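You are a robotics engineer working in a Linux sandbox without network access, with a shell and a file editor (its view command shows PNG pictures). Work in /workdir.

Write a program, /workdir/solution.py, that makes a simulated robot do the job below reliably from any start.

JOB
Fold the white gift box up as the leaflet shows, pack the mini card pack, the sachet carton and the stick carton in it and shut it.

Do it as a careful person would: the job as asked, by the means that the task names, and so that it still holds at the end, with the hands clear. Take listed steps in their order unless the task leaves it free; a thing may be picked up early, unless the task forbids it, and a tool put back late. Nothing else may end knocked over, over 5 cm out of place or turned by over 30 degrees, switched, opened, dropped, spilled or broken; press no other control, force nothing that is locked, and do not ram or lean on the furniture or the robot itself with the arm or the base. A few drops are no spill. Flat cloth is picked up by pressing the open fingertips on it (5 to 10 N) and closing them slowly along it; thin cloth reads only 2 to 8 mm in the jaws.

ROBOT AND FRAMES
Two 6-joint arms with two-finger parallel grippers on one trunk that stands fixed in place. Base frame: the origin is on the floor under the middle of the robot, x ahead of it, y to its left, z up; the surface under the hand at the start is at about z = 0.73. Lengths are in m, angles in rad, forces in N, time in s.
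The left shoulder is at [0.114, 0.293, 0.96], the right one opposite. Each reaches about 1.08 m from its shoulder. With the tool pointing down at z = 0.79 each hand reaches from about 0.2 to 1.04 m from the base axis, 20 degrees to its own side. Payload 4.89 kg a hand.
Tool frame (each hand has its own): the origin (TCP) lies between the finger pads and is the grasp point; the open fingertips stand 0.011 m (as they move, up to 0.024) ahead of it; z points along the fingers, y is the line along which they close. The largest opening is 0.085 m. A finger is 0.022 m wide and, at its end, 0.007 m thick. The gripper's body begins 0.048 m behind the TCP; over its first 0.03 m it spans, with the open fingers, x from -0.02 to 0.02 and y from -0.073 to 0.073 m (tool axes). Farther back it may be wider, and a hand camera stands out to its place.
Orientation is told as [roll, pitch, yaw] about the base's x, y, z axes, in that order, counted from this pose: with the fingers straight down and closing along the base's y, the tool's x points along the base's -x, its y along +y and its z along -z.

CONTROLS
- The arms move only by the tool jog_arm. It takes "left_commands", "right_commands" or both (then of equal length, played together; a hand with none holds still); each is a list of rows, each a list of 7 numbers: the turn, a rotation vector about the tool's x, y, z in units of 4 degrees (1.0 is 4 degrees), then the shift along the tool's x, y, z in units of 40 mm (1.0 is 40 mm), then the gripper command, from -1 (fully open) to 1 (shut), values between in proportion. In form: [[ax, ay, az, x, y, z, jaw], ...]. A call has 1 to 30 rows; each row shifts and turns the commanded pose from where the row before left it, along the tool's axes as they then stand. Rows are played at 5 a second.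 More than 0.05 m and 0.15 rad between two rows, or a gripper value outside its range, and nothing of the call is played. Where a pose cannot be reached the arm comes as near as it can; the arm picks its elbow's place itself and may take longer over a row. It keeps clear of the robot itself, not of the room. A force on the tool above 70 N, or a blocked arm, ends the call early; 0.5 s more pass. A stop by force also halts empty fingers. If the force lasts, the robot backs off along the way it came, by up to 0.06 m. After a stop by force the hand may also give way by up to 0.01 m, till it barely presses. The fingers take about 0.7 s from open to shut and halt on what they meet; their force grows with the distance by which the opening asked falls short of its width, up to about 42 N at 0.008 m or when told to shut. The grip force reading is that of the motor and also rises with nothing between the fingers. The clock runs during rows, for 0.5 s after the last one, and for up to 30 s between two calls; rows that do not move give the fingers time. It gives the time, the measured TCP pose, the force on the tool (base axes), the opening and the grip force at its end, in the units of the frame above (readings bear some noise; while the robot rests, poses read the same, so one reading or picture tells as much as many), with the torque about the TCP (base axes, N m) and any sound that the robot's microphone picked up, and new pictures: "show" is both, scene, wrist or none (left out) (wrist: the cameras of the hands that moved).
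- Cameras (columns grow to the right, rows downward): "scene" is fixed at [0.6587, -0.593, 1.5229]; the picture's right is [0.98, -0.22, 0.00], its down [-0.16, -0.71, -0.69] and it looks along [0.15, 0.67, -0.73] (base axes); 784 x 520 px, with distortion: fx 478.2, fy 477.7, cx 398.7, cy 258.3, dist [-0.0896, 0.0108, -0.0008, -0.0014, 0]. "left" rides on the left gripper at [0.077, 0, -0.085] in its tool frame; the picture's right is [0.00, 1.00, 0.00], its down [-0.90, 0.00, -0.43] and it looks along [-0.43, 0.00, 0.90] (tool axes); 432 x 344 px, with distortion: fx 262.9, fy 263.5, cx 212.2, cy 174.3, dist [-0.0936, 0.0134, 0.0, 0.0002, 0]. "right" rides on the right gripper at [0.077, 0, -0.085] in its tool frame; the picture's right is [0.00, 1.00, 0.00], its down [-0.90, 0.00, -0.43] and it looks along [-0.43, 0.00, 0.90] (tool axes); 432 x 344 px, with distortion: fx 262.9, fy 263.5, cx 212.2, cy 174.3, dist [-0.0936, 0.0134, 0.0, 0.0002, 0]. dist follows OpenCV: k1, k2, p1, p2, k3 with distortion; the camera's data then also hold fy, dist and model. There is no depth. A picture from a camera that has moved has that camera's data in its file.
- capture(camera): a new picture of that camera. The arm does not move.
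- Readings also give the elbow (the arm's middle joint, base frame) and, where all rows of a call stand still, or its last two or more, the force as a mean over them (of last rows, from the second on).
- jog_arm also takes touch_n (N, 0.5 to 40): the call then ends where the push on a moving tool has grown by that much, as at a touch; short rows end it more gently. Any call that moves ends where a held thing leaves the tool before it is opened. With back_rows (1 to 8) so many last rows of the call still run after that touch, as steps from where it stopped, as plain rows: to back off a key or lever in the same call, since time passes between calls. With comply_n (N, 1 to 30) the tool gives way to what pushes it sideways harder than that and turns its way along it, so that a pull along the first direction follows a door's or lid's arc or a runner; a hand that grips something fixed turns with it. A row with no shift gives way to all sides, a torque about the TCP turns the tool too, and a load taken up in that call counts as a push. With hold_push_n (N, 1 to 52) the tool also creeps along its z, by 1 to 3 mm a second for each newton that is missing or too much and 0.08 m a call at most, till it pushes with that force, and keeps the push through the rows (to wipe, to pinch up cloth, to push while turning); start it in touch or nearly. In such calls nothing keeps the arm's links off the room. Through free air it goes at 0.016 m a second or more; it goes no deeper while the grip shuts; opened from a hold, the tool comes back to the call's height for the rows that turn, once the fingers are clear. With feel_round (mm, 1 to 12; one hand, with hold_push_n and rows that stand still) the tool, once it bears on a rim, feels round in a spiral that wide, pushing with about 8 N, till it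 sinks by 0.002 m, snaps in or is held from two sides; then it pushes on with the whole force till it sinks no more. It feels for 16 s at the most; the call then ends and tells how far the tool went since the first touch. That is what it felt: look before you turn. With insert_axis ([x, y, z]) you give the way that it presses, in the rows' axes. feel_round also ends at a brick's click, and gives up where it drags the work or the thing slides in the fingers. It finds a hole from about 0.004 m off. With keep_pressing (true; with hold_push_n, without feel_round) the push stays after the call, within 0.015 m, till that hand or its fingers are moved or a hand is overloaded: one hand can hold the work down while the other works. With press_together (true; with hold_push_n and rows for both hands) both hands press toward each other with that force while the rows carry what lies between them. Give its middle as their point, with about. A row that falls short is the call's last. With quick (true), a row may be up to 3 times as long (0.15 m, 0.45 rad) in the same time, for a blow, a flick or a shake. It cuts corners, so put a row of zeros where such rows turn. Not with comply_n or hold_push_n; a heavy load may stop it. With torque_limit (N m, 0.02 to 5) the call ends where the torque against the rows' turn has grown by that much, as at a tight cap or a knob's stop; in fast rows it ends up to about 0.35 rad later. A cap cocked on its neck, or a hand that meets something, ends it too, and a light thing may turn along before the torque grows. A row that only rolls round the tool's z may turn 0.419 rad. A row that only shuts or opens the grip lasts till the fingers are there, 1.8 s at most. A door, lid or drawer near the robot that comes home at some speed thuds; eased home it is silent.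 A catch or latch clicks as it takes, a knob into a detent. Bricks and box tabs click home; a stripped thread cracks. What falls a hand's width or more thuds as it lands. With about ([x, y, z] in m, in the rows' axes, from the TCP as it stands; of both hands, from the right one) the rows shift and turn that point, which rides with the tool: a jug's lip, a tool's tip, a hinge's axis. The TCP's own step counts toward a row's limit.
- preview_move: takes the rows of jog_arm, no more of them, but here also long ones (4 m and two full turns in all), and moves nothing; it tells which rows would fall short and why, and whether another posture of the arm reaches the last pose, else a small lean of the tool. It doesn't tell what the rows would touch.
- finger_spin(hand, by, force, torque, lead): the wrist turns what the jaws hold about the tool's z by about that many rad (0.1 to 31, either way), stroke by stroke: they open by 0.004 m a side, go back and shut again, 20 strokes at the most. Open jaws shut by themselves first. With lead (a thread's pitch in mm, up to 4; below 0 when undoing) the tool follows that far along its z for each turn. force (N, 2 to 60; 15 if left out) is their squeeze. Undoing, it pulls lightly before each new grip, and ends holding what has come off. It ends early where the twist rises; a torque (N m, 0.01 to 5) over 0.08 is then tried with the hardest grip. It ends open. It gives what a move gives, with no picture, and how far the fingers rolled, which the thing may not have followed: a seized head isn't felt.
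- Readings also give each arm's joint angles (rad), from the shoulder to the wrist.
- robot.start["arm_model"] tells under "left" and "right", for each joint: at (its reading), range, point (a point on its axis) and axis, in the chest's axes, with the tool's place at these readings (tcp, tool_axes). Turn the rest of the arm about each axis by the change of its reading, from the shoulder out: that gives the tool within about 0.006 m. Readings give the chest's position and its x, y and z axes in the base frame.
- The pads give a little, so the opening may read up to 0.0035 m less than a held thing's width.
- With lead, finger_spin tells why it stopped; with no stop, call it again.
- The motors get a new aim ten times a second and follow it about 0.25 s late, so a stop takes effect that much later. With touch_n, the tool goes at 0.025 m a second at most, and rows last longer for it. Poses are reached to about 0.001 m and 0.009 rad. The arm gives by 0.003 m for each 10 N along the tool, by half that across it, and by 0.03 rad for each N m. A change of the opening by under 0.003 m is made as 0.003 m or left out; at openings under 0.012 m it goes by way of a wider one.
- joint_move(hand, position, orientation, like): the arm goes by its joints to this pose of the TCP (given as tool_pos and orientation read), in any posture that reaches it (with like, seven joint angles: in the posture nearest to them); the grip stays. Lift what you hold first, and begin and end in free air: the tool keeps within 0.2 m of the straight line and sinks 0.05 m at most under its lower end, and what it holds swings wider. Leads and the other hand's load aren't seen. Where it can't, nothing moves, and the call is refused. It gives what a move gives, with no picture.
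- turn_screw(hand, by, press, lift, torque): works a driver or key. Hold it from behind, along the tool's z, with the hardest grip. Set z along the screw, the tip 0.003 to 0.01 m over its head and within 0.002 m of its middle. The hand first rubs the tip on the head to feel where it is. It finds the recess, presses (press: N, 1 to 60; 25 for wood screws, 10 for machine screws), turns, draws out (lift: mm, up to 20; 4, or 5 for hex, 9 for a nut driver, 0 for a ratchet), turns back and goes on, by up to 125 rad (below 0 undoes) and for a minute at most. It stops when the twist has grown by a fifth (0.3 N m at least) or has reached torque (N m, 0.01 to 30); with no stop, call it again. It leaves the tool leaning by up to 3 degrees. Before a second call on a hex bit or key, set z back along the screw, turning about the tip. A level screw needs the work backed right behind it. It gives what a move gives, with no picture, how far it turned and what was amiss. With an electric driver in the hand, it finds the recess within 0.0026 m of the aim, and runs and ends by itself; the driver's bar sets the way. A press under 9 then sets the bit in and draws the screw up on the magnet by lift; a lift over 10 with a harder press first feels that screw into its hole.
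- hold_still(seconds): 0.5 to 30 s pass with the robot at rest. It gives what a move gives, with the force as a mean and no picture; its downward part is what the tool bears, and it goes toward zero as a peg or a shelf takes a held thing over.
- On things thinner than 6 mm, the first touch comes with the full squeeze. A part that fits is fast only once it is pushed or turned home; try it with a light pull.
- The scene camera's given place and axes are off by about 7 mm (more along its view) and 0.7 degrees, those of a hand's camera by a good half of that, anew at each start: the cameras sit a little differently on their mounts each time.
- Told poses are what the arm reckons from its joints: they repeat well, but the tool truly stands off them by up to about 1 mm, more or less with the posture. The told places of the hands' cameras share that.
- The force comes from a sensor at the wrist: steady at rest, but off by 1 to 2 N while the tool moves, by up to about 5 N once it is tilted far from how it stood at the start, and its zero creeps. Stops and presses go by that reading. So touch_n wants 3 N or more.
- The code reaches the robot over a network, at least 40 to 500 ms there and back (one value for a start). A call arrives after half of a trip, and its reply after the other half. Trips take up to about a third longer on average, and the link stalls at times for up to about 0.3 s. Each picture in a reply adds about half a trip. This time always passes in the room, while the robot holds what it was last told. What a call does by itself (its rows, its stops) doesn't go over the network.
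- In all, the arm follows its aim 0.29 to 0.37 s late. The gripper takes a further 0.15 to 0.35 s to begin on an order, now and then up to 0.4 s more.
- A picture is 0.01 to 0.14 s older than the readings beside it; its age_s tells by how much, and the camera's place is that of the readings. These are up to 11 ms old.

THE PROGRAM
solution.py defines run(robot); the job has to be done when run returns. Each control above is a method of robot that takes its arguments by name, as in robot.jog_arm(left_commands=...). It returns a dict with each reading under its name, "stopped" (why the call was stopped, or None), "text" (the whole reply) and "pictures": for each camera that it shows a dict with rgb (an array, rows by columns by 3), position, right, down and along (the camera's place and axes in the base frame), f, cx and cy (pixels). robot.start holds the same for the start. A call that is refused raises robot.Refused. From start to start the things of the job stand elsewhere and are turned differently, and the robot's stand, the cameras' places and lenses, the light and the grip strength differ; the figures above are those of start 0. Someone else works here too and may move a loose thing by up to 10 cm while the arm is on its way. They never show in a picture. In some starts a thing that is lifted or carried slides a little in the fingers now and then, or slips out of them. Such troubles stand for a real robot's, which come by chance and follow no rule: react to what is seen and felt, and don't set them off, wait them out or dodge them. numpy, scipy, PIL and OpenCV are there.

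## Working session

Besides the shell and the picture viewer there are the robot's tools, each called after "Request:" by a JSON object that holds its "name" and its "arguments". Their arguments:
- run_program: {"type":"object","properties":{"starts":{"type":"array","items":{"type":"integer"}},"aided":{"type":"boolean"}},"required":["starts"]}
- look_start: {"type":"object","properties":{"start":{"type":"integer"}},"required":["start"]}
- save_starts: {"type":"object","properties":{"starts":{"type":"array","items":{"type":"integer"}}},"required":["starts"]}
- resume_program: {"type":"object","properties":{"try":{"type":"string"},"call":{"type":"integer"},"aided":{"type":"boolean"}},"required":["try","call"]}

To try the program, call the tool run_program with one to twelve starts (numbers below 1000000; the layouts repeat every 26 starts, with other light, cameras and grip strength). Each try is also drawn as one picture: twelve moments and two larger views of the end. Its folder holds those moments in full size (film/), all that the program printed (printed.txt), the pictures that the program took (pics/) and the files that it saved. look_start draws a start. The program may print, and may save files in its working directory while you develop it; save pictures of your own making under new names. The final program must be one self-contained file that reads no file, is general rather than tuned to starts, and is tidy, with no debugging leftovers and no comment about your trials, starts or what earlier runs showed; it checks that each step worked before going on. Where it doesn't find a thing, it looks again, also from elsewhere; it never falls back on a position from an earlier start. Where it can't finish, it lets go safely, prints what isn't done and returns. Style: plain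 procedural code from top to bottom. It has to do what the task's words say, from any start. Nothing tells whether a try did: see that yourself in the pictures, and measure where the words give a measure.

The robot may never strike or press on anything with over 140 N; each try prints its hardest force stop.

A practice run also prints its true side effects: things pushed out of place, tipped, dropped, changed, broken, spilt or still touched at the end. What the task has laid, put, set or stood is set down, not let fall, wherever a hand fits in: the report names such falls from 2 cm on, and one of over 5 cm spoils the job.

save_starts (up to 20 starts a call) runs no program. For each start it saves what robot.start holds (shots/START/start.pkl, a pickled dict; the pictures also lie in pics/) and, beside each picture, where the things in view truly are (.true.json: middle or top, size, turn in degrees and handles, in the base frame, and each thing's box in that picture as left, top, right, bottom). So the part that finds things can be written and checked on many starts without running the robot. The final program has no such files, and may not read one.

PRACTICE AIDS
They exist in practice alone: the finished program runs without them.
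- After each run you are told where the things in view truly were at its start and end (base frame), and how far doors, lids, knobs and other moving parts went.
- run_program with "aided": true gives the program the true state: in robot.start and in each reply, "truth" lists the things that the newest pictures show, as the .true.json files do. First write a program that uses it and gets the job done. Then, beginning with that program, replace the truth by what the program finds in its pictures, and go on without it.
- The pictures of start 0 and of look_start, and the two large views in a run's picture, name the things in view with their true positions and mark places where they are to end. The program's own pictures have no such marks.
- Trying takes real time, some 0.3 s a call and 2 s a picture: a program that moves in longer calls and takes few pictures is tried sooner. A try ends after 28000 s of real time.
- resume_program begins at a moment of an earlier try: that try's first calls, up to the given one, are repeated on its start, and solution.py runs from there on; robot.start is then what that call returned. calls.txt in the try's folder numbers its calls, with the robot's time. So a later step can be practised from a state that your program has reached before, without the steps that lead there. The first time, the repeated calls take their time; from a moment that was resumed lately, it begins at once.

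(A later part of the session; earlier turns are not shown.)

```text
truly, at the start (base frame, m): white gift box middle [0.778, -0.005, 0.731], turned 180.0 degrees; mini card pack middle [0.794, 0.345, 0.742], turned -166.0 degrees; white gift box inside top [0.778, -0.006, 0.733], turned 180.0 degrees; sachet carton middle [0.814, 0.267, 0.742], turned -167.0 degrees; stick carton middle [0.777, 0.41, 0.742], turned -165.0 degrees; white gift box right back ear middle [0.647, -0.112, 0.731], turned to 0.0 degrees (shut 90.0, open 0.0); white gift box right side middle [0.647, -0.005, 0.731], turned to 0.0 degrees (shut 90.0, open 0.0); white gift box right lid wing middle [0.658, -0.224, 0.731], turned to 0.0 degrees (shut 90.0, open 0.0); white gift box right front ear middle [0.648, 0.103, 0.731], turned to -0.0 degrees (shut 90.0, open 0.0); white gift box back wall middle [0.778, -0.115, 0.731], turned to -0.0 degrees (shut 90.0, open 0.0); white gift box lid middle [0.778, -0.221, 0.731], turned to 0.0 degrees (shut 90.0, open 0.0); white gift box front wall middle [0.778, 0.106, 0.731], turned to -0.0 degrees (shut 90.0, open 0.0)
truly, at the end (base frame, m): white gift box middle [0.69, -0.034, 0.731], turned 180.0 degrees; mini card pack middle [0.736, -0.032, 0.741], turned -180.0 degrees; white gift box inside top [0.69, -0.035, 0.733], turned 180.0 degrees; sachet carton middle [0.647, -0.031, 0.741], turned 180.0 degrees; stick carton middle [0.688, -0.09, 0.741], turned 180.0 degrees; white gift box lid middle [0.69, -0.041, 0.789], turned to 92.7 degrees (shut 90.0, open 0.0); white gift box wall top middle [0.69, 0.045, 0.79], turned to 89.2 degrees (shut 90.0, open 0.0); white gift box left lid wing middle [0.785, -0.038, 0.766], turned to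 95.0 degrees (shut 90.0, open 0.0); white gift box left side middle [0.792, -0.034, 0.761], turned to 89.4 degrees (shut 90.0, open 0.0); white gift box lid flap middle [0.69, 0.036, 0.763], turned to 87.1 degrees (shut 90.0, open 0.0); white gift box left back ear middle [0.763, -0.112, 0.761], turned to 89.5 degrees (shut 90.0, open 0.0); white gift box inner wall middle [0.69, 0.041, 0.761], turned to 90.1 degrees (shut 90.0, open 0.0); white gift box front wall middle [0.69, 0.048, 0.761], turned to 89.5 degrees (shut 90.0, open 0.0); white gift box back wall middle [0.69, -0.116, 0.761], turned to 87.9 degrees (shut 90.0, open 0.0); white gift box right lid wing middle [0.595, -0.038, 0.766], turned to 93.5 degrees (shut 90.0, open 0.0); white gift box right back ear middle [0.618, -0.112, 0.761], turned to 89.5 degrees (shut 90.0, open 0.0)
truly, parts that move: white gift box right back ear turns from 90 (shut) to 0 (open) degrees: 0 at the start, -27.9 to 155.8 on the way, 89.5 at the end; white gift box right side turns from 90 (shut) to 0 (open) degrees: 0 at the start, 0 to 147 on the way, 89.4 at the end; white gift box right lid wing turns from 90 (shut) to 0 (open) degrees: 0 at the start, 0 to 158.6 on the way, 93.5 at the end; white gift box right front ear turns from 90 (shut) to 0 (open) degrees: -0 at the start, -27.9 to 156 on the way, 89.6 at the end; white gift box back wall turns from 90 (shut) to 0 (open) degrees: -0 at the start, -0.1 to 90.4 on the way, 87.9 at the end; white gift box lid turns from 90 (shut) to 0 (open) degrees: 0 at the start, -0.5 to 92.8 on the way, 92.7 at the end; white gift box front wall turns from 90 (shut) to 0 (open) degrees: -0 at the start, -0 to 90.5 on the way, 89.5 at the end; white gift box lid flap turns from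 90 (shut) to 0 (open) degrees: 0 at the start, 0 to 134.6 on the way, 87.1 at the end
The box is folded, packed and shut.

start 136: the program ran to its end; ended at 872 s after 284 calls; force stops 0; side effects: none; picture: runs/080_start136/film.png
truly, at the start (base frame, m): white gift box middle [0.748, 0.012, 0.731], turned 178.0 degrees; mini card pack middle [0.887, 0.376, 0.742], turned 139.0 degrees; white gift box inside top [0.748, 0.01, 0.733], turned 178.0 degrees; sachet carton middle [0.835, 0.316, 0.742], turned 138.0 degrees; stick carton middle [0.931, 0.427, 0.742], turned 140.0 degrees; white gift box right back ear middle [0.614, -0.091, 0.731], turned to 0.0 degrees (shut 90.0, open 0.0); white gift box right side middle [0.618, 0.017, 0.731], turned to 0.0 degrees (shut 90.0, open 0.0); white gift box right lid wing middle [0.62, -0.203, 0.731], turned to 0.0 degrees (shut 90.0, open 0.0); white gift box right front ear middle [0.622, 0.124, 0.731], turned to -0.0 degrees (shut 90.0, open 0.0); white gift box back wall middle [0.744, -0.099, 0.731], turned to -0.0 degrees (shut 90.0, open 0.0); white gift box lid middle [0.74, -0.205, 0.731], turned to 0.0 degrees (shut 90.0, open 0.0); white gift box front wall middle [0.753, 0.122, 0.731], turned to -0.0 degrees (shut 90.0, open 0.0); white gift box wall top middle [0.754, 0.155, 0.731], turned to -0.0 degrees (shut 90.0, open 0.0); white gift box inner wall middle [0.756, 0.186, 0.731], turned to -0.0 degrees (shut 90.0, open 0.0); white gift box lid flap middle [0.736, -0.305, 0.731], turned to 0.0 degrees (shut 90.0, open 0.0); white gift box left back ear middle [0.874, -0.101, 0.731], turned to 0.0 degrees (shut 90.0, open 0.0)
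truly, at the end (base frame, m): white gift box middle [0.69, -0.032, 0.731], turned 180.0 degrees; mini card pack middle [0.737, -0.027, 0.741], turned 180.0 degrees; white gift box inside top [0.69, -0.034, 0.733], turned 180.0 degrees; sachet carton middle [0.646, -0.026, 0.741], turned 180.0 degrees; stick carton middle [0.688, -0.085, 0.741], turned 180.0 degrees; white gift box lid middle [0.69, -0.039, 0.789], turned to 92.6 degrees (shut 90.0, open 0.0); white gift box wall top middle [0.69, 0.047, 0.79], turned to 89.8 degrees (shut 90.0, open 0.0); white gift box left lid wing middle [0.785, -0.036, 0.766], turned to 95.5 degrees (shut 90.0, open 0.0); white gift box left side middle [0.792, -0.032, 0.761], turned to 89.6 degrees (shut 90.0, open 0.0); white gift box lid flap middle [0.69, 0.038, 0.764], turned to 87.2 degrees (shut 90.0, open 0.0); white gift box left back ear middle [0.762, -0.11, 0.761], turned to 89.5 degrees (shut 90.0, open 0.0); white gift box inner wall middle [0.69, 0.043, 0.761], turned to 89.5 degrees (shut 90.0, open 0.0); white gift box back wall middle [0.69, -0.115, 0.761], turned to 87.9 degrees (shut 90.0, open 0.0); white gift box front wall middle [0.69, 0.05, 0.761], turned to 89.5 degrees (shut 90.0, open 0.0); white gift box right lid wing middle [0.595, -0.036, 0.766], turned to 94.4 degrees (shut 90.0, open 0.0); white gift box right back ear middle [0.618, -0.11, 0.761], turned to 89.5 degrees (shut 90.0, open 0.0)
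truly, parts that move: white gift box right back ear turns from 90 (shut) to 0 (open) degrees: 0 at the start, -28.9 to 155.3 on the way, 89.5 at the end; white gift box right side turns from 90 (shut) to 0 (open) degrees: 0 at the start, 0 to 147.3 on the way, 89.4 at the end; white gift box right lid wing turns from 90 (shut) to 0 (open) degrees: 0 at the start, 0 to 159.8 on the way, 94.4 at the end; white gift box right front ear turns from 90 (shut) to 0 (open) degrees: -0 at the start, -28.9 to 154.2 on the way, 89.6 at the end; white gift box back wall turns from 90 (shut) to 0 (open) degrees: -0 at the start, -0.1 to 90.4 on the way, 87.9 at the end; white gift box lid turns from 90 (shut) to 0 (open) degrees: 0 at the start, -0.5 to 92.6 on the way, 92.6 at the end; white gift box front wall turns from 90 (shut) to 0 (open) degrees: -0 at the start, -0 to 90.4 on the way, 89.5 at the end; white gift box wall top turns from 90 (shut) to 0 (open) degrees: -0 at the start, -0 to 96.9 on the way, 89.8 at the end
The box is folded, packed and shut.

start 137: the program ran to its end; ended at 907 s after 289 calls; force stops 0; side effects: none; picture: runs/080_start137/film.png
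truly, at the start (base frame, m): white gift box middle [0.803, 0.065, 0.731], turned 163.0 degrees; mini card pack middle [0.844, 0.438, 0.742], turned -95.0 degrees; white gift box inside top [0.803, 0.063, 0.733], turned 163.0 degrees; sachet carton middle [0.924, 0.431, 0.742], turned -96.0 degrees; stick carton middle [0.777, 0.443, 0.742], turned -94.0 degrees; white gift box right lid wing middle [0.625, -0.111, 0.731], turned to 0.0 degrees (shut 90.0, open 0.0); white gift box right back ear middle [0.647, 0.0, 0.731], turned to 0.0 degrees (shut 90.0, open 0.0); white gift box lid middle [0.741, -0.142, 0.731], turned to 0.0 degrees (shut 90.0, open 0.0); white gift box right side middle [0.678, 0.103, 0.731], turned to 0.0 degrees (shut 90.0, open 0.0); white gift box back wall middle [0.771, -0.041, 0.731], turned to -0.0 degrees (shut 90.0, open 0.0); white gift box lid flap middle [0.711, -0.239, 0.731], turned to 0.0 degrees (shut 90.0, open 0.0); white gift box left lid wing middle [0.854, -0.18, 0.731], turned to 0.0 degrees (shut 90.0, open 0.0); white gift box right front ear middle [0.709, 0.206, 0.731], turned to -0.0 degrees (shut 90.0, open 0.0)
truly, at the end (base frame, m): white gift box middle [0.74, -0.034, 0.731], turned 180.0 degrees; mini card pack middle [0.787, -0.028, 0.741], turned 180.0 degrees; white gift box inside top [0.74, -0.035, 0.733], turned 180.0 degrees; sachet carton middle [0.698, -0.028, 0.741], turned 180.0 degrees; stick carton middle [0.74, -0.086, 0.741], turned 180.0 degrees; white gift box lid middle [0.74, -0.041, 0.789], turned to 92.7 degrees (shut 90.0, open 0.0); white gift box wall top middle [0.74, 0.045, 0.79], turned to 89.2 degrees (shut 90.0, open 0.0); white gift box left lid wing middle [0.835, -0.038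, 0.766], turned to 94.3 degrees (shut 90.0, open 0.0); white gift box back wall middle [0.739, -0.116, 0.761], turned to 87.9 degrees (shut 90.0, open 0.0); white gift box lid flap middle [0.74, 0.037, 0.763], turned to 87.2 degrees (shut 90.0, open 0.0); white gift box left back ear middle [0.812, -0.112, 0.761], turned to 89.5 degrees (shut 90.0, open 0.0); white gift box left side middle [0.841, -0.034, 0.761], turned to 89.5 degrees (shut 90.0, open 0.0); white gift box inner wall middle [0.74, 0.041, 0.761], turned to 90.1 degrees (shut 90.0, open 0.0); white gift box right lid wing middle [0.646, -0.037, 0.766], turned to 97.2 degrees (shut 90.0, open 0.0); white gift box front wall middle [0.74, 0.048, 0.761], turned to 89.5 degrees (shut 90.0, open 0.0); white gift box right back ear middle [0.667, -0.112, 0.761], turned to 89.5 degrees (shut 90.0, open 0.0)
truly, parts that move: white gift box right lid wing turns from 90 (shut) to 0 (open) degrees: 0 at the start, 0 to 164.6 on the way, 97.2 at the end; white gift box right back ear turns from 90 (shut) to 0 (open) degrees: 0 at the start, -45.4 to 156.2 on the way, 89.5 at the end; white gift box lid turns from 90 (shut) to 0 (open) degrees: 0 at the start, -0.5 to 92.9 on the way, 92.7 at the end; white gift box right side turns from 90 (shut) to 0 (open) degrees: 0 at the start, 0 to 151.4 on the way, 89.5 at the end; white gift box back wall turns from 90 (shut) to 0 (open) degrees: -0 at the start, -0.1 to 90.4 on the way, 87.9 at the end; white gift box lid flap turns from 90 (shut) to 0 (open) degrees: 0 at the start, 0 to 135.1 on the way, 87.2 at the end; white gift box left lid wing turns from 90 (shut) to 0 (open) degrees: 0 at the start, 0 to 159.8 on the way, 94.3 at the end; white gift box right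 front ear turns from 90 (shut) to 0 (open) degrees: -0 at the start, -45.4 to 155.9 on the way, 89.6 at the end
The box is folded, packed and shut.

start 139: the program ran to its end; ended at 863 s after 299 calls; force stops 0; side effects: none; picture: runs/080_start139/film.png
truly, at the start (base frame, m): white gift box middle [0.656, -0.39, 0.731], turned 139.0 degrees; mini card pack middle [0.929, -0.084, 0.742], turned 153.0 degrees; white gift box inside top [0.655, -0.392, 0.733], turned 139.0 degrees; sachet carton middle [0.893, -0.155, 0.742], turned 152.0 degrees; stick carton middle [0.96, -0.024, 0.742], turned 154.0 degrees; white gift box right back ear middle [0.487, -0.386, 0.731], turned to 0.0 degrees (shut 90.0, open 0.0); white gift box back wall middle [0.583, -0.474, 0.731], turned to -0.0 degrees (shut 90.0, open 0.0); white gift box right lid wing middle [0.421, -0.477, 0.731], turned to 0.0 degrees (shut 90.0, open 0.0); white gift box lid middle [0.513, -0.553, 0.731], turned to 0.0 degrees (shut 90.0, open 0.0); white gift box right side middle [0.557, -0.305, 0.731], turned to 0.0 degrees (shut 90.0, open 0.0); white gift box lid flap middle [0.447, -0.629, 0.731], turned to 0.0 degrees (shut 90.0, open 0.0); white gift box left back ear middle [0.683, -0.557, 0.731], turned to 0.0 degrees (shut 90.0, open 0.0); white gift box left lid wing middle [0.601, -0.635, 0.731], turned to 0.0 degrees (shut 90.0, open 0.0); white gift box right front ear middle [0.628, -0.224, 0.731], turned to -0.0 degrees (shut 90.0, open 0.0); white gift box left side middle [0.754, -0.476, 0.731], turned to 0.0 degrees (shut 90.0, open 0.0); white gift box front wall middle [0.729, -0.307, 0.731], turned to -0.0 degrees (shut 90.0, open 0.0)
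truly, at the end (base frame, m): white gift box middle [0.656, -0.32, 0.731], turned 135.0 degrees; mini card pack middle [0.691, -0.349, 0.741], turned 135.0 degrees; stick carton middle [0.619, -0.36, 0.741], turned 135.0 degrees; white gift box lid middle [0.651, -0.325, 0.788], turned to 93.3 degrees (shut 90.0, open 0.0); white gift box wall top middle [0.712, -0.265, 0.79], turned to 86.2 degrees (shut 90.0, open 0.0); white gift box left lid wing middle [0.72, -0.391, 0.765], turned to 94.2 degrees (shut 90.0, open 0.0); white gift box left side middle [0.727, -0.393, 0.761], turned to 89.6 degrees (shut 90.0, open 0.0); white gift box lid flap middle [0.706, -0.271, 0.762], turned to 86.6 degrees (shut 90.0, open 0.0); white gift box left front ear middle [0.763, -0.317, 0.761], turned to 89.6 degrees (shut 90.0, open 0.0); white gift box inner wall middle [0.709, -0.268, 0.761], turned to 93.0 degrees (shut 90.0, open 0.0); white gift box back wall middle [0.597, -0.378, 0.761], turned to 87.9 degrees (shut 90.0, open 0.0); white gift box front wall middle [0.715, -0.263, 0.761], turned to 89.5 degrees (shut 90.0, open 0.0); white gift box right lid wing middle [0.587, -0.255, 0.765], turned to 94.9 degrees (shut 90.0, open 0.0); white gift box right front ear middle [0.661, -0.214, 0.761], turned to 89.6 degrees (shut 90.0, open 0.0); white gift box right side middle [0.585, -0.248, 0.761], turned to 89.7 degrees (shut 90.0, open 0.0); gift tray middle [0.924, -0.094, 0.736], turned 153.0 degrees
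truly, parts that move: white gift box right back ear turns from 90 (shut) to 0 (open) degrees: 0 at the start, -30.5 to 156.8 on the way, 89.7 at the end; white gift box back wall turns from 90 (shut) to 0 (open) degrees: -0 at the start, -0.1 to 90.4 on the way, 87.9 at the end; white gift box right lid wing turns from 90 (shut) to 0 (open) degrees: 0 at the start, 0 to 160.9 on the way, 94.9 at the end; white gift box lid turns from 90 (shut) to 0 (open) degrees: 0 at the start, -0.4 to 93.5 on the way, 93.3 at the end; white gift box right side turns from 90 (shut) to 0 (open) degrees: 0 at the start, 0 to 147.7 on the way, 89.7 at the end; white gift box lid flap turns from 90 (shut) to 0 (open) degrees: 0 at the start, 0 to 132.7 on the way, 86.6 at the end; white gift box left back ear turns from 90 (shut) to 0 (open) degrees: 0 at the start, -34.9 to 153.8 on the way, 89.5 at the end; white gift box left lid wing turns from 90 (shut) to 0 (open) degrees: 0 at the start, 0 to 159.6 on the way, 94.2 at the end
The box is folded, packed and shut.
```

```bash
cd /workdir; for d in runs/080_start*; do echo "$d: $(cat $d/printed.txt | tr '\n' '|')"; done; ls runs/080_start139/pics/*.png | tail -8; ls runs/079_start126/pics/*.png | tail -8; cat dev/p_pack.py
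```

```text
runs/080_start125: The box is folded, packed and shut.|
runs/080_start128: The box is folded, packed and shut.|
runs/080_start129: The box is folded, packed and shut.|
runs/080_start130: The box is folded, packed and shut.|
runs/080_start132: The box is folded, packed and shut.|
runs/080_start133: The box is folded, packed and shut.|
runs/080_start134: The box is folded, packed and shut.|
runs/080_start135: The box is folded, packed and shut.|
runs/080_start136: The box is folded, packed and shut.|
runs/080_start137: The box is folded, packed and shut.|
runs/080_start139: The box is folded, packed and shut.|
runs/080_start150: The box is folded, packed and shut.|
runs/080_start139/pics/298_right.png
runs/080_start139/pics/300_right.png
runs/080_start139/pics/302_right.png
runs/080_start139/pics/311_right.png
runs/080_start139/pics/313_right.png
runs/080_start139/pics/315_right.png
runs/080_start139/pics/317_right.png
runs/080_start139/pics/349_right.png
runs/079_start126/pics/303_right.png
runs/079_start126/pics/305_right.png
runs/079_start126/pics/307_right.png
runs/079_start126/pics/316_right.png
runs/079_start126/pics/318_right.png
runs/079_start126/pics/320_right.png
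runs/079_start126/pics/322_right.png
runs/079_start126/pics/354_right.png
# ---------------------------------------------------------------- packing

def item_camera(hand, middle, yaw, period=180.0):
    """Of the headings along an item, the one nearest to the shoulder, in the box frame."""
    toward = heading(ARM_BASE[hand] - middle)
    return toward + wrap(yaw - toward, period) - state["box"]["yaw"]


def wide_views(hand):
    """Pictures of the table: from the fixed camera, again with the arms out of its way, then from the hand."""
    yield snap("scene")
    for either in ARM_BASE:
        stow(either)
    yield snap("scene")
    for x, y in ((-80, -330), (0, 0), (-220, -200)):
        yield look(hand, x, y, heading(to_box(ARM_BASE[hand]) - (x, y, 0)), 300, -15)


def rough_place(hand, name):
    """Where an item shows in a wide view; a poor fit counts only if no view gives a better one."""
    fits = []
    for view in wide_views(hand):
        found = find_item(view, name, box_origin(), 700)
        if found and found[2] < 16:
            fits.append(found)
            if found[2] < 6:
                break
    if not fits:
        raise Unfinished(f"the {name} was not found")
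    return min(fits, key=lambda one: one[2])[0]


def spot_item(hand, name, middle):
    """Middle and heading of an item, measured from close above it; `middle` is where it was last seen."""
    fits, height = [], 170
    for swing in (0, 0, 0, 35, 35, -35, -35, 0):
        found = find_item(look(hand, *to_box(middle)[:2], shoulder_side(hand) + swing, height), name, middle, 130)
        if not found or found[2] > 16:
            middle, height = rough_place(hand, name), 170
            continue
        beyond = stretch(hand, found[0]) > GRASP_REACH
        if beyond or (height < 170 and np.linalg.norm(found[0] - middle) < 12):
            fits.append(found)
            if found[2] < 2.5:
                break
        middle, height = found[0], 150 if beyond else 100
    if not fits:
        raise Unfinished(f"the {name} could not be measured")
    return min(fits, key=lambda one: one[2])[:2]


def needed_pull(hand, name, middle):
    """The way, in the box frame, that an item has to come before the hand can grasp it."""
    inward = (ARM_BASE[hand] - middle) * (1, 1, 0) / stretch(hand, middle)
    too_far = max(0.0, stretch(hand, middle) - GRASP_REACH)
    too_left = max(0.0, 3.5 * (wall_lean(hand, to_box(middle), attitude()) - 470 / SIZES[name][1]))
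    return (too_far * inward + too_left * table_side()[1]) @ box_axes()


def draw_nearer(hand, name, middle, yaw):
    """Hook a fingertip behind an item that lies too far off to grasp, and draw it closer."""
    way = needed_pull(hand, name, middle)
    side = heading(way) + wrap(yaw - state["box"]["yaw"] - heading(way), 90.0)
    toward = heading(ARM_BASE[hand] - middle) - state["box"]["yaw"]
    half = (corners_of(name, yaw) @ box_axes() @ unit(side)).max()
    lean = np.clip((stretch(hand, middle) + half - 870) / 4.6, 0, 42)
    axes = attitude(toward + wrap(side + 90 - toward, 180.0), toward, lean)
    axes = off_wall(hand, to_box(middle) - (half + 18) * unit(side), axes) @ axes
    start = to_box(middle) - (half + bulge(axes, unit(side)) + 9) * unit(side) + (7 + bulge(axes, Z)) * Z
    pull = 9 + (np.linalg.norm(way) + 10) / np.cos(np.radians(heading(way) - side))
    go_over(hand, start + 25 * Z, axes, height=90)
    move(hand, [at(start, axes)], step=5, touch_n=6)
    move(hand, [shifted(hand, pull * unit(side))], step=10, touch_n=15)
    move(hand, [shifted(hand, 8 * (Z - unit(side)))])
    travel(hand, [rise(hand, 60)])
    note("drawn", hand, None)


def grasp(hand, name, middle, yaw, across, offset):
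    """Take an item across its length (0) or width (1), `offset` from its middle; tells whether it is in the fingers."""
    size = SIZES[name][across]
    toward = heading(ARM_BASE[hand] - middle) - state["box"]["yaw"]
    lean = max(0.0, (stretch(hand, middle) - 905) / 4.6)
    axes = attitude(item_camera(hand, middle, yaw + 90 - 90 * across), toward, lean)
    axes = off_wall(hand, to_box(middle), axes) @ axes
    height = 7.5 + bulge(axes, Z) + 0.3 * size * abs(axes[2, 1])
    place, axes, _ = at(to_box(middle) + offset * unit(heading(axes[:, 0])) + height * Z, axes, size)
    gap = min(85.0, size + 14)
    travel(hand, [(place + 85 * Z, axes, gap)])
    if not move(hand, [(place, axes, gap)], step=5, touch_n=6):
        place = state[hand][0] + 1.5 * Z
        if tip(hand)[2] > ITEM_TOP - 2:
            return False
    move(hand, [(place, axes, size - 5)], rest=4)
    note("grasp", hand, None)
    return abs(opening(hand) - size + 0.5) < 2.5


def carry(hand, place, axes):
    """Carry the held item above the box's walls and lower it onto a place; tells whether it got down."""
    gap = state[hand + "_gap"]
    if not move(hand, [rise(hand, 78), (place + 73 * Z, axes, gap)], step=25, rest=1, carrying=True):
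        return False
    for _ in range(2):
        move(hand, [(place - 2 * Z, axes, gap)], step=4, carrying=True, touch_n=6)
        if measured(hand)[0][2] < place[2] + 8:
            break
    return measured(hand)[0][2] < place[2] + 8 + ITEM_HEIGHT


def put_in(hand, name, across, offset):
    """Set the held item down in the box, or else back where it lay. Held by its ends, it has to stay off the sides."""
    place, axes = state[hand]
    camera = item_camera(hand, box_origin(), state["box"]["yaw"] + 90 - 90 * across)
    level = attitude(camera, camera, -np.degrees(np.arcsin(axes[2, 0])))
    x, y = SLOTS[name]
    point = (x if across else np.clip(x, -18, 18), y, 7.0 + bulge(level, Z)) + offset * unit(camera)
    if not carry(hand, *at(point, level, SIZES[name][across])[:2]):
        carry(hand, place, axes)
        raise Unfinished(f"something is in the way of the {name}")
    note("set", hand, None)


def is_packed(name, middle, yaw, slack):
    """Within `slack` of its place in the box, and clear of where the wings and the flap come down."""
    x, y, _ = to_box(middle + corners_of(name, yaw)).T
    astray = np.abs(np.column_stack([x, y]) - SLOTS[name]) - np.divide(SIZES[name], 2)
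    return astray.max() < slack and np.abs(x).max() < 90 and -66 < y.min() and y.max() < 78


def pack_items(hand, places):
    tries = dict.fromkeys(SIZES, 0)

    def turn_of(name):
        """First one that lies astray in the box; last one that would have to be drawn past the others."""
        outside = np.any(np.abs(to_box(places[name])[:2]) > (SIDE_X, WALL_Y))
        return outside, tries[name] // 5, np.linalg.norm(needed_pull(hand, name, places[name])), tries[name]

    for _ in range(30):
        name = min(tries, key=turn_of)
        locate(y=20, hand=hand)
        places[name], yaw = spot_item(hand, name, places[name])
        if is_packed(name, places[name], yaw, 9 if tries[name] < 5 else 200):
            del tries[name]
            if not tries:
                return
        elif name == min(tries, key=turn_of):
            try:
                if needed_pull(hand, name, places[name]).any():
                    draw_nearer(hand, name, places[name], yaw)
                else:
                    grips = [grip for grip in GRIPS if SIZES[name][grip[0]] < 82]
                    grip = grips[tries[name] % len(grips)]
                    tries[name] += 1
                    if not grasp(hand, name, places[name], yaw, *grip):
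                        raise Unfinished(f"the {name} is not in the fingers")
                    put_in(hand, name, *grip)
            except Unfinished as trouble:
                print("Trouble:", trouble)
            places[name] = to_world(tip(hand) * (1, 1, 0))
            move(hand, [shifted(hand, 0 * Z, min(85.0, state[hand + "_gap"] + 13))], rest=3)
    raise Unfinished("not packed: " + ", ".join(tries))


def pack():
    places = {name: rough_place("right", name) for name in SIZES}
    hand = min(ARM_BASE, key=lambda name: stretch(name, places["mini card pack"]) + stretch(name, box_origin()))
    stow("left" if hand == "right" else "right")
    if hand == "left":
        views = [look(hand, 0, 20, camera, height) for camera, height in ((0, 230), (-70, 150))]
        state["box"] = fit(views, state["box"], mount_doubts(hand))
        learn_white(views[0])
        note("survey", None, views)
    pack_items(hand, places)
    if hand == "left":
        stow(hand)
```

View /workdir/runs/080_start139/film.png

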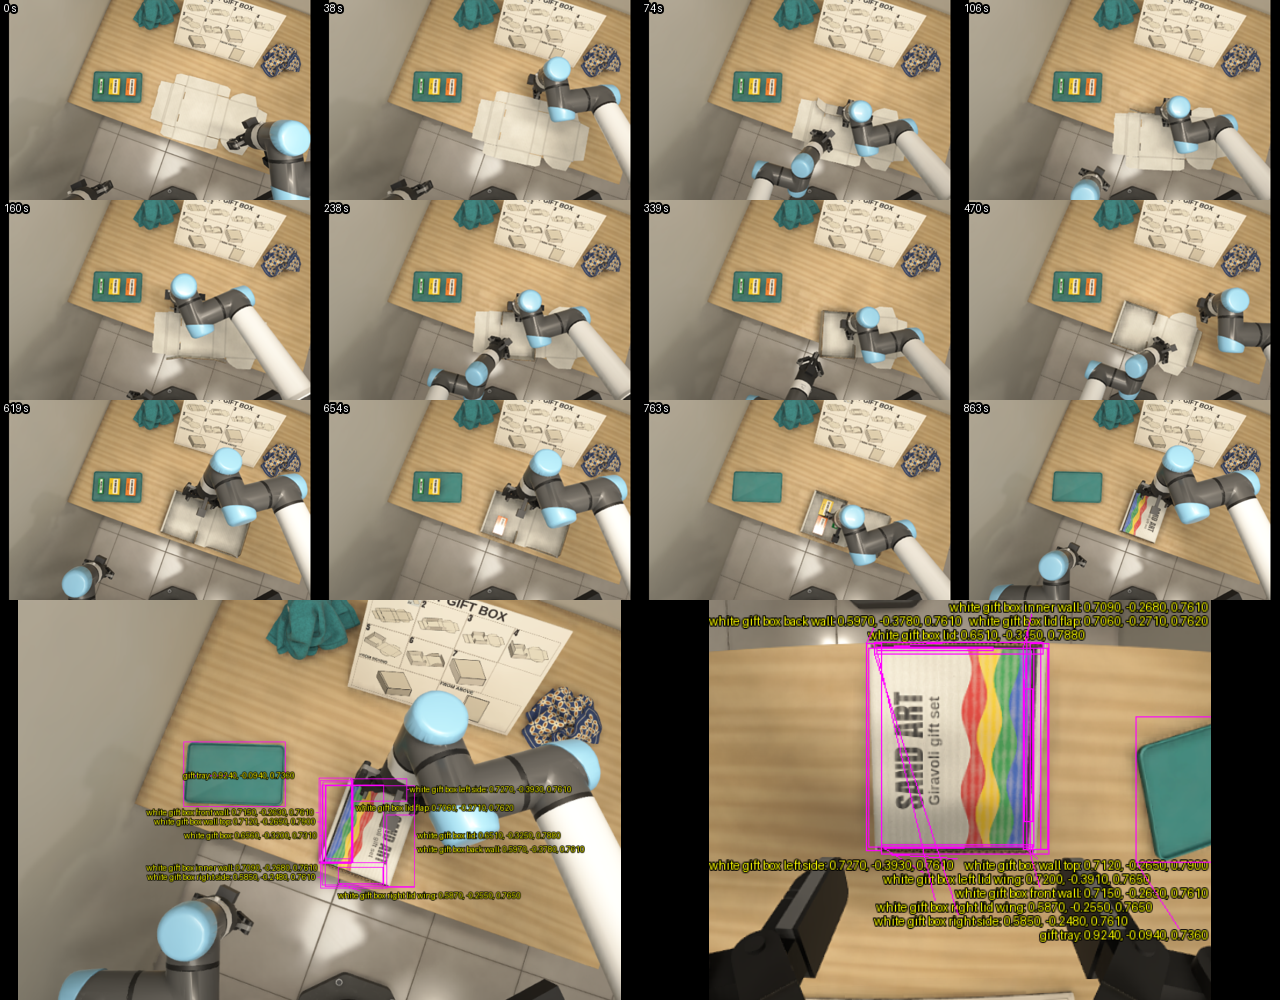

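```bash
cd /workdir && python -c "
from PIL import Image
fs=['runs/080_start139/pics/317_right.png','runs/080_start139/pics/349_right.png','runs/079_start126/pics/322_right.png','runs/079_start126/pics/354_right.png']
im=Image.new('RGB',(864,688))
for i,f in enumerate(fs): im.paste(Image.open(f),(432*(i%2),344*(i//2)))
im.save('/tmp/m.png')"
```

```text
(no output)
```

View /tmp/m.png

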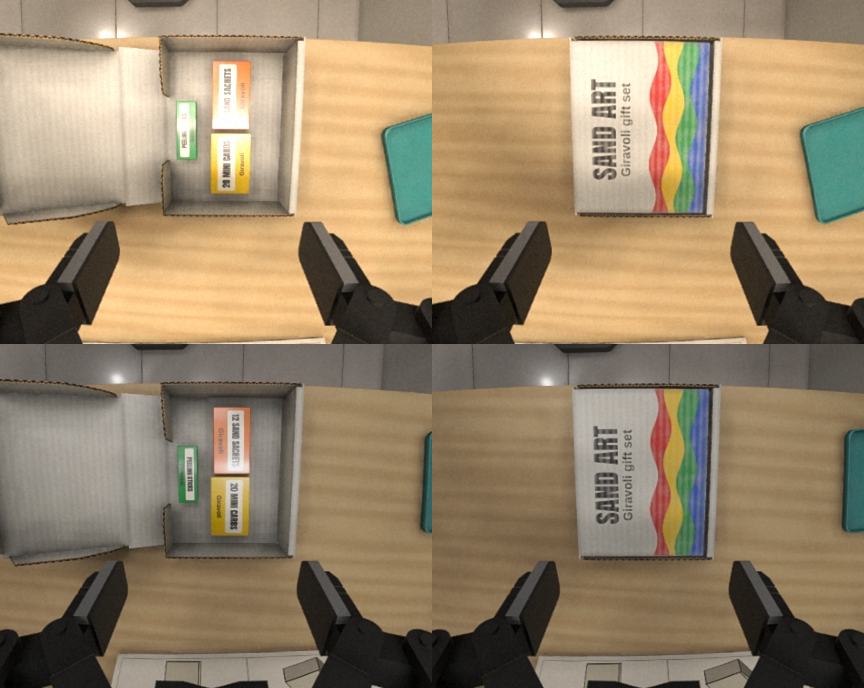

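Request:
{"name": "run_program", "arguments": {"starts": [5211,5212,5213,5214,5215,5216,5217,5218,5219,5220,5222,5224]}}

```text
start 5211: the program ran to its end; ended at 833 s after 288 calls; force stops 0; side effects: none; picture: runs/081_start5211/film.png
truly, at the start (base frame, m): white gift box middle [0.754, 0.051, 0.731], turned -166.0 degrees; mini card pack middle [0.754, 0.411, 0.742], turned -29.0 degrees; white gift box inside top [0.754, 0.05, 0.733], turned -166.0 degrees; sachet carton middle [0.793, 0.481, 0.742], turned -30.0 degrees; stick carton middle [0.722, 0.352, 0.742], turned -28.0 degrees; white gift box right side middle [0.627, 0.02, 0.731], turned to 0.0 degrees (shut 90.0, open 0.0); white gift box right back ear middle [0.653, -0.085, 0.731], turned to 0.0 degrees (shut 90.0, open 0.0); white gift box right front ear middle [0.601, 0.124, 0.731], turned to -0.0 degrees (shut 90.0, open 0.0); white gift box inner wall middle [0.711, 0.221, 0.731], turned to -0.0 degrees (shut 90.0, open 0.0); gift tray middle [0.76, 0.421, 0.736], turned -29.0 degrees; white gift box right lid wing middle [0.691, -0.191, 0.731], turned to 0.0 degrees (shut 90.0, open 0.0); white gift box wall top middle [0.719, 0.19, 0.731], turned to -0.0 degrees (shut 90.0, open 0.0); white gift box back wall middle [0.781, -0.056, 0.731], turned to -0.0 degrees (shut 90.0, open 0.0); white gift box front wall middle [0.727, 0.159, 0.731], turned to -0.0 degrees (shut 90.0, open 0.0); white gift box lid middle [0.806, -0.159, 0.731], turned to 0.0 degrees (shut 90.0, open 0.0)
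truly, at the end (base frame, m): white gift box middle [0.69, -0.03, 0.731], turned -180.0 degrees; mini card pack middle [0.734, -0.028, 0.741], turned 0.0 degrees; white gift box inside top [0.69, -0.032, 0.733], turned -180.0 degrees; sachet carton middle [0.648, -0.027, 0.741], turned 0.0 degrees; stick carton middle [0.689, -0.087, 0.741], turned 0.0 degrees; white gift box lid middle [0.69, -0.037, 0.79], turned to 91.8 degrees (shut 90.0, open 0.0); white gift box wall top middle [0.69, 0.048, 0.789], turned to 93.3 degrees (shut 90.0, open 0.0); white gift box left lid wing middle [0.785, -0.034, 0.768], turned to 95.2 degrees (shut 90.0, open 0.0); white gift box left side middle [0.791, -0.03, 0.761], turned to 89.6 degrees (shut 90.0, open 0.0); white gift box lid flap middle [0.69, 0.04, 0.766], turned to 88.0 degrees (shut 90.0, open 0.0); white gift box left back ear middle [0.762, -0.109, 0.761], turned to 89.5 degrees (shut 90.0, open 0.0); white gift box inner wall middle [0.69, 0.044, 0.761], turned to 86.0 degrees (shut 90.0, open 0.0); white gift box back wall middle [0.69, -0.113, 0.761], turned to 87.8 degrees (shut 90.0, open 0.0); white gift box front wall middle [0.69, 0.052, 0.761], turned to 89.5 degrees (shut 90.0, open 0.0); white gift box right lid wing middle [0.594, -0.034, 0.768], turned to 94.4 degrees (shut 90.0, open 0.0); white gift box right back ear middle [0.618, -0.109, 0.761], turned to 89.8 degrees (shut 90.0, open 0.0)
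truly, parts that move: white gift box right side turns from 90 (shut) to 0 (open) degrees: 0 at the start, 0 to 147 on the way, 89.6 at the end; white gift box right back ear turns from 90 (shut) to 0 (open) degrees: 0 at the start, -27.9 to 157.3 on the way, 89.8 at the end; white gift box right front ear turns from 90 (shut) to 0 (open) degrees: -0 at the start, -27.9 to 157.2 on the way, 89.6 at the end; white gift box inner wall turns from 90 (shut) to 0 (open) degrees: -0 at the start, -0 to 109.2 on the way, 86 at the end; white gift box right lid wing turns from 90 (shut) to 0 (open) degrees: 0 at the start, 0 to 160 on the way, 94.4 at the end; white gift box wall top turns from 90 (shut) to 0 (open) degrees: -0 at the start, -0 to 96.5 on the way, 93.3 at the end; white gift box back wall turns from 90 (shut) to 0 (open) degrees: -0 at the start, -0.1 to 90.4 on the way, 87.8 at the end; white gift box front wall turns from 90 (shut) to 0 (open) degrees: -0 at the start, -0 to 90.5 on the way, 89.5 at the end
The box is folded, packed and shut.

start 5212: the program ran to its end; ended at 820 s after 289 calls; force stops 0; side effects: none; picture: runs/081_start5212/film.png
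truly, at the start (base frame, m): white gift box middle [0.806, 0.021, 0.731], turned 167.0 degrees; mini card pack middle [0.891, 0.336, 0.742], turned 94.0 degrees; white gift box inside top [0.806, 0.019, 0.733], turned 167.0 degrees; sachet carton middle [0.812, 0.33, 0.742], turned 93.0 degrees; stick carton middle [0.958, 0.341, 0.742], turned 95.0 degrees; white gift box right lid wing middle [0.642, -0.167, 0.731], turned to 0.0 degrees (shut 90.0, open 0.0); white gift box right back ear middle [0.656, -0.055, 0.731], turned to 0.0 degrees (shut 90.0, open 0.0); white gift box lid middle [0.759, -0.19, 0.731], turned to 0.0 degrees (shut 90.0, open 0.0); white gift box back wall middle [0.782, -0.087, 0.731], turned to -0.0 degrees (shut 90.0, open 0.0); white gift box lid flap middle [0.737, -0.288, 0.731], turned to 0.0 degrees (shut 90.0, open 0.0); white gift box right side middle [0.679, 0.05, 0.731], turned to 0.0 degrees (shut 90.0, open 0.0); white gift box left lid wing middle [0.875, -0.219, 0.731], turned to 0.0 degrees (shut 90.0, open 0.0); white gift box right front ear middle [0.703, 0.155, 0.731], turned to -0.0 degrees (shut 90.0, open 0.0); white gift box left back ear middle [0.91, -0.113, 0.731], turned to 0.0 degrees (shut 90.0, open 0.0); gift tray middle [0.879, 0.336, 0.736], turned 94.0 degrees
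truly, at the end (base frame, m): white gift box middle [0.689, -0.032, 0.731], turned 180.0 degrees; mini card pack middle [0.734, -0.029, 0.741], turned 180.0 degrees; white gift box inside top [0.689, -0.033, 0.733], turned 180.0 degrees; sachet carton middle [0.646, -0.028, 0.741], turned 180.0 degrees; stick carton middle [0.689, -0.087, 0.741], turned -180.0 degrees; white gift box lid middle [0.689, -0.039, 0.79], turned to 91.6 degrees (shut 90.0, open 0.0); white gift box wall top middle [0.69, 0.047, 0.789], turned to 93.3 degrees (shut 90.0, open 0.0); white gift box left lid wing middle [0.785, -0.035, 0.768], turned to 94.7 degrees (shut 90.0, open 0.0); white gift box left side middle [0.791, -0.032, 0.761], turned to 89.6 degrees (shut 90.0, open 0.0); white gift box lid flap middle [0.69, 0.039, 0.766], turned to 88.2 degrees (shut 90.0, open 0.0); white gift box left back ear middle [0.762, -0.11, 0.761], turned to 89.5 degrees (shut 90.0, open 0.0); white gift box inner wall middle [0.69, 0.043, 0.761], turned to 86.0 degrees (shut 90.0, open 0.0); white gift box back wall middle [0.689, -0.114, 0.761], turned to 87.8 degrees (shut 90.0, open 0.0); white gift box front wall middle [0.69, 0.05, 0.761], turned to 89.5 degrees (shut 90.0, open 0.0); white gift box right lid wing middle [0.594, -0.035, 0.768], turned to 94.6 degrees (shut 90.0, open 0.0); white gift box right back ear middle [0.617, -0.11, 0.761], turned to 89.5 degrees (shut 90.0, open 0.0)
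truly, parts that move: white gift box right lid wing turns from 90 (shut) to 0 (open) degrees: 0 at the start, 0 to 160.7 on the way, 94.6 at the end; white gift box right back ear turns from 90 (shut) to 0 (open) degrees: 0 at the start, -27.9 to 157.4 on the way, 89.5 at the end; white gift box lid turns from 90 (shut) to 0 (open) degrees: 0 at the start, -0.5 to 91.6 on the way, 91.6 at the end; white gift box back wall turns from 90 (shut) to 0 (open) degrees: -0 at the start, -0.1 to 90.4 on the way, 87.8 at the end; white gift box lid flap turns from 90 (shut) to 0 (open) degrees: 0 at the start, 0 to 134.5 on the way, 88.2 at the end; white gift box right side turns from 90 (shut) to 0 (open) degrees: 0 at the start, 0 to 147 on the way, 89.6 at the end; white gift box left lid wing turns from 90 (shut) to 0 (open) degrees: 0 at the start, 0 to 160.8 on the way, 94.7 at the end; white gift box right front ear turns from 90 (shut) to 0 (open) degrees: -0 at the start, -27.9 to 158 on the way, 89.6 at the end
The box is folded, packed and shut.

start 5213: the program ran to its end; ended at 839 s after 290 calls; force stops 0; side effects: none; picture: runs/081_start5213/film.png
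truly, at the start (base frame, m): white gift box middle [0.786, 0.074, 0.731], turned 170.0 degrees; mini card pack middle [0.856, 0.401, 0.742], turned 92.0 degrees; white gift box inside top [0.785, 0.072, 0.733], turned 170.0 degrees; sachet carton middle [0.776, 0.398, 0.742], turned 91.0 degrees; stick carton middle [0.923, 0.404, 0.742], turned 93.0 degrees; white gift box right back ear middle [0.639, -0.01, 0.731], turned to 0.0 degrees (shut 90.0, open 0.0); white gift box right lid wing middle [0.632, -0.123, 0.731], turned to 0.0 degrees (shut 90.0, open 0.0); white gift box right front ear middle [0.675, 0.202, 0.731], turned to -0.0 degrees (shut 90.0, open 0.0); white gift box right side middle [0.657, 0.096, 0.731], turned to 0.0 degrees (shut 90.0, open 0.0); white gift box back wall middle [0.767, -0.035, 0.731], turned to -0.0 degrees (shut 90.0, open 0.0); white gift box lid middle [0.75, -0.139, 0.731], turned to 0.0 degrees (shut 90.0, open 0.0); white gift box lid flap middle [0.733, -0.239, 0.731], turned to 0.0 degrees (shut 90.0, open 0.0); white gift box inner wall middle [0.815, 0.247, 0.731], turned to -0.0 degrees (shut 90.0, open 0.0); white gift box left lid wing middle [0.867, -0.162, 0.731], turned to 0.0 degrees (shut 90.0, open 0.0); white gift box wall top middle [0.809, 0.215, 0.731], turned to -0.0 degrees (shut 90.0, open 0.0); white gift box left back ear middle [0.897, -0.054, 0.731], turned to 0.0 degrees (shut 90.0, open 0.0)
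truly, at the end (base frame, m): white gift box middle [0.737, -0.028, 0.731], turned -180.0 degrees; mini card pack middle [0.779, -0.025, 0.741], turned -180.0 degrees; white gift box inside top [0.737, -0.03, 0.733], turned -180.0 degrees; sachet carton middle [0.693, -0.025, 0.741], turned 180.0 degrees; stick carton middle [0.734, -0.084, 0.741], turned 180.0 degrees; white gift box lid middle [0.737, -0.035, 0.791], turned to 91.0 degrees (shut 90.0, open 0.0); white gift box wall top middle [0.737, 0.051, 0.79], turned to 88.6 degrees (shut 90.0, open 0.0); white gift box left lid wing middle [0.833, -0.031, 0.769], turned to 94.6 degrees (shut 90.0, open 0.0); white gift box back wall middle [0.738, -0.111, 0.761], turned to 87.8 degrees (shut 90.0, open 0.0); white gift box lid flap middle [0.737, 0.042, 0.768], turned to 88.7 degrees (shut 90.0, open 0.0); white gift box left back ear middle [0.81, -0.106, 0.761], turned to 89.5 degrees (shut 90.0, open 0.0); white gift box left side middle [0.839, -0.027, 0.761], turned to 89.3 degrees (shut 90.0, open 0.0); white gift box inner wall middle [0.737, 0.047, 0.761], turned to 90.7 degrees (shut 90.0, open 0.0); white gift box right lid wing middle [0.642, -0.032, 0.769], turned to 95.0 degrees (shut 90.0, open 0.0); white gift box front wall middle [0.737, 0.054, 0.761], turned to 89.5 degrees (shut 90.0, open 0.0); white gift box right back ear middle [0.666, -0.107, 0.761], turned to 89.5 degrees (shut 90.0, open 0.0)
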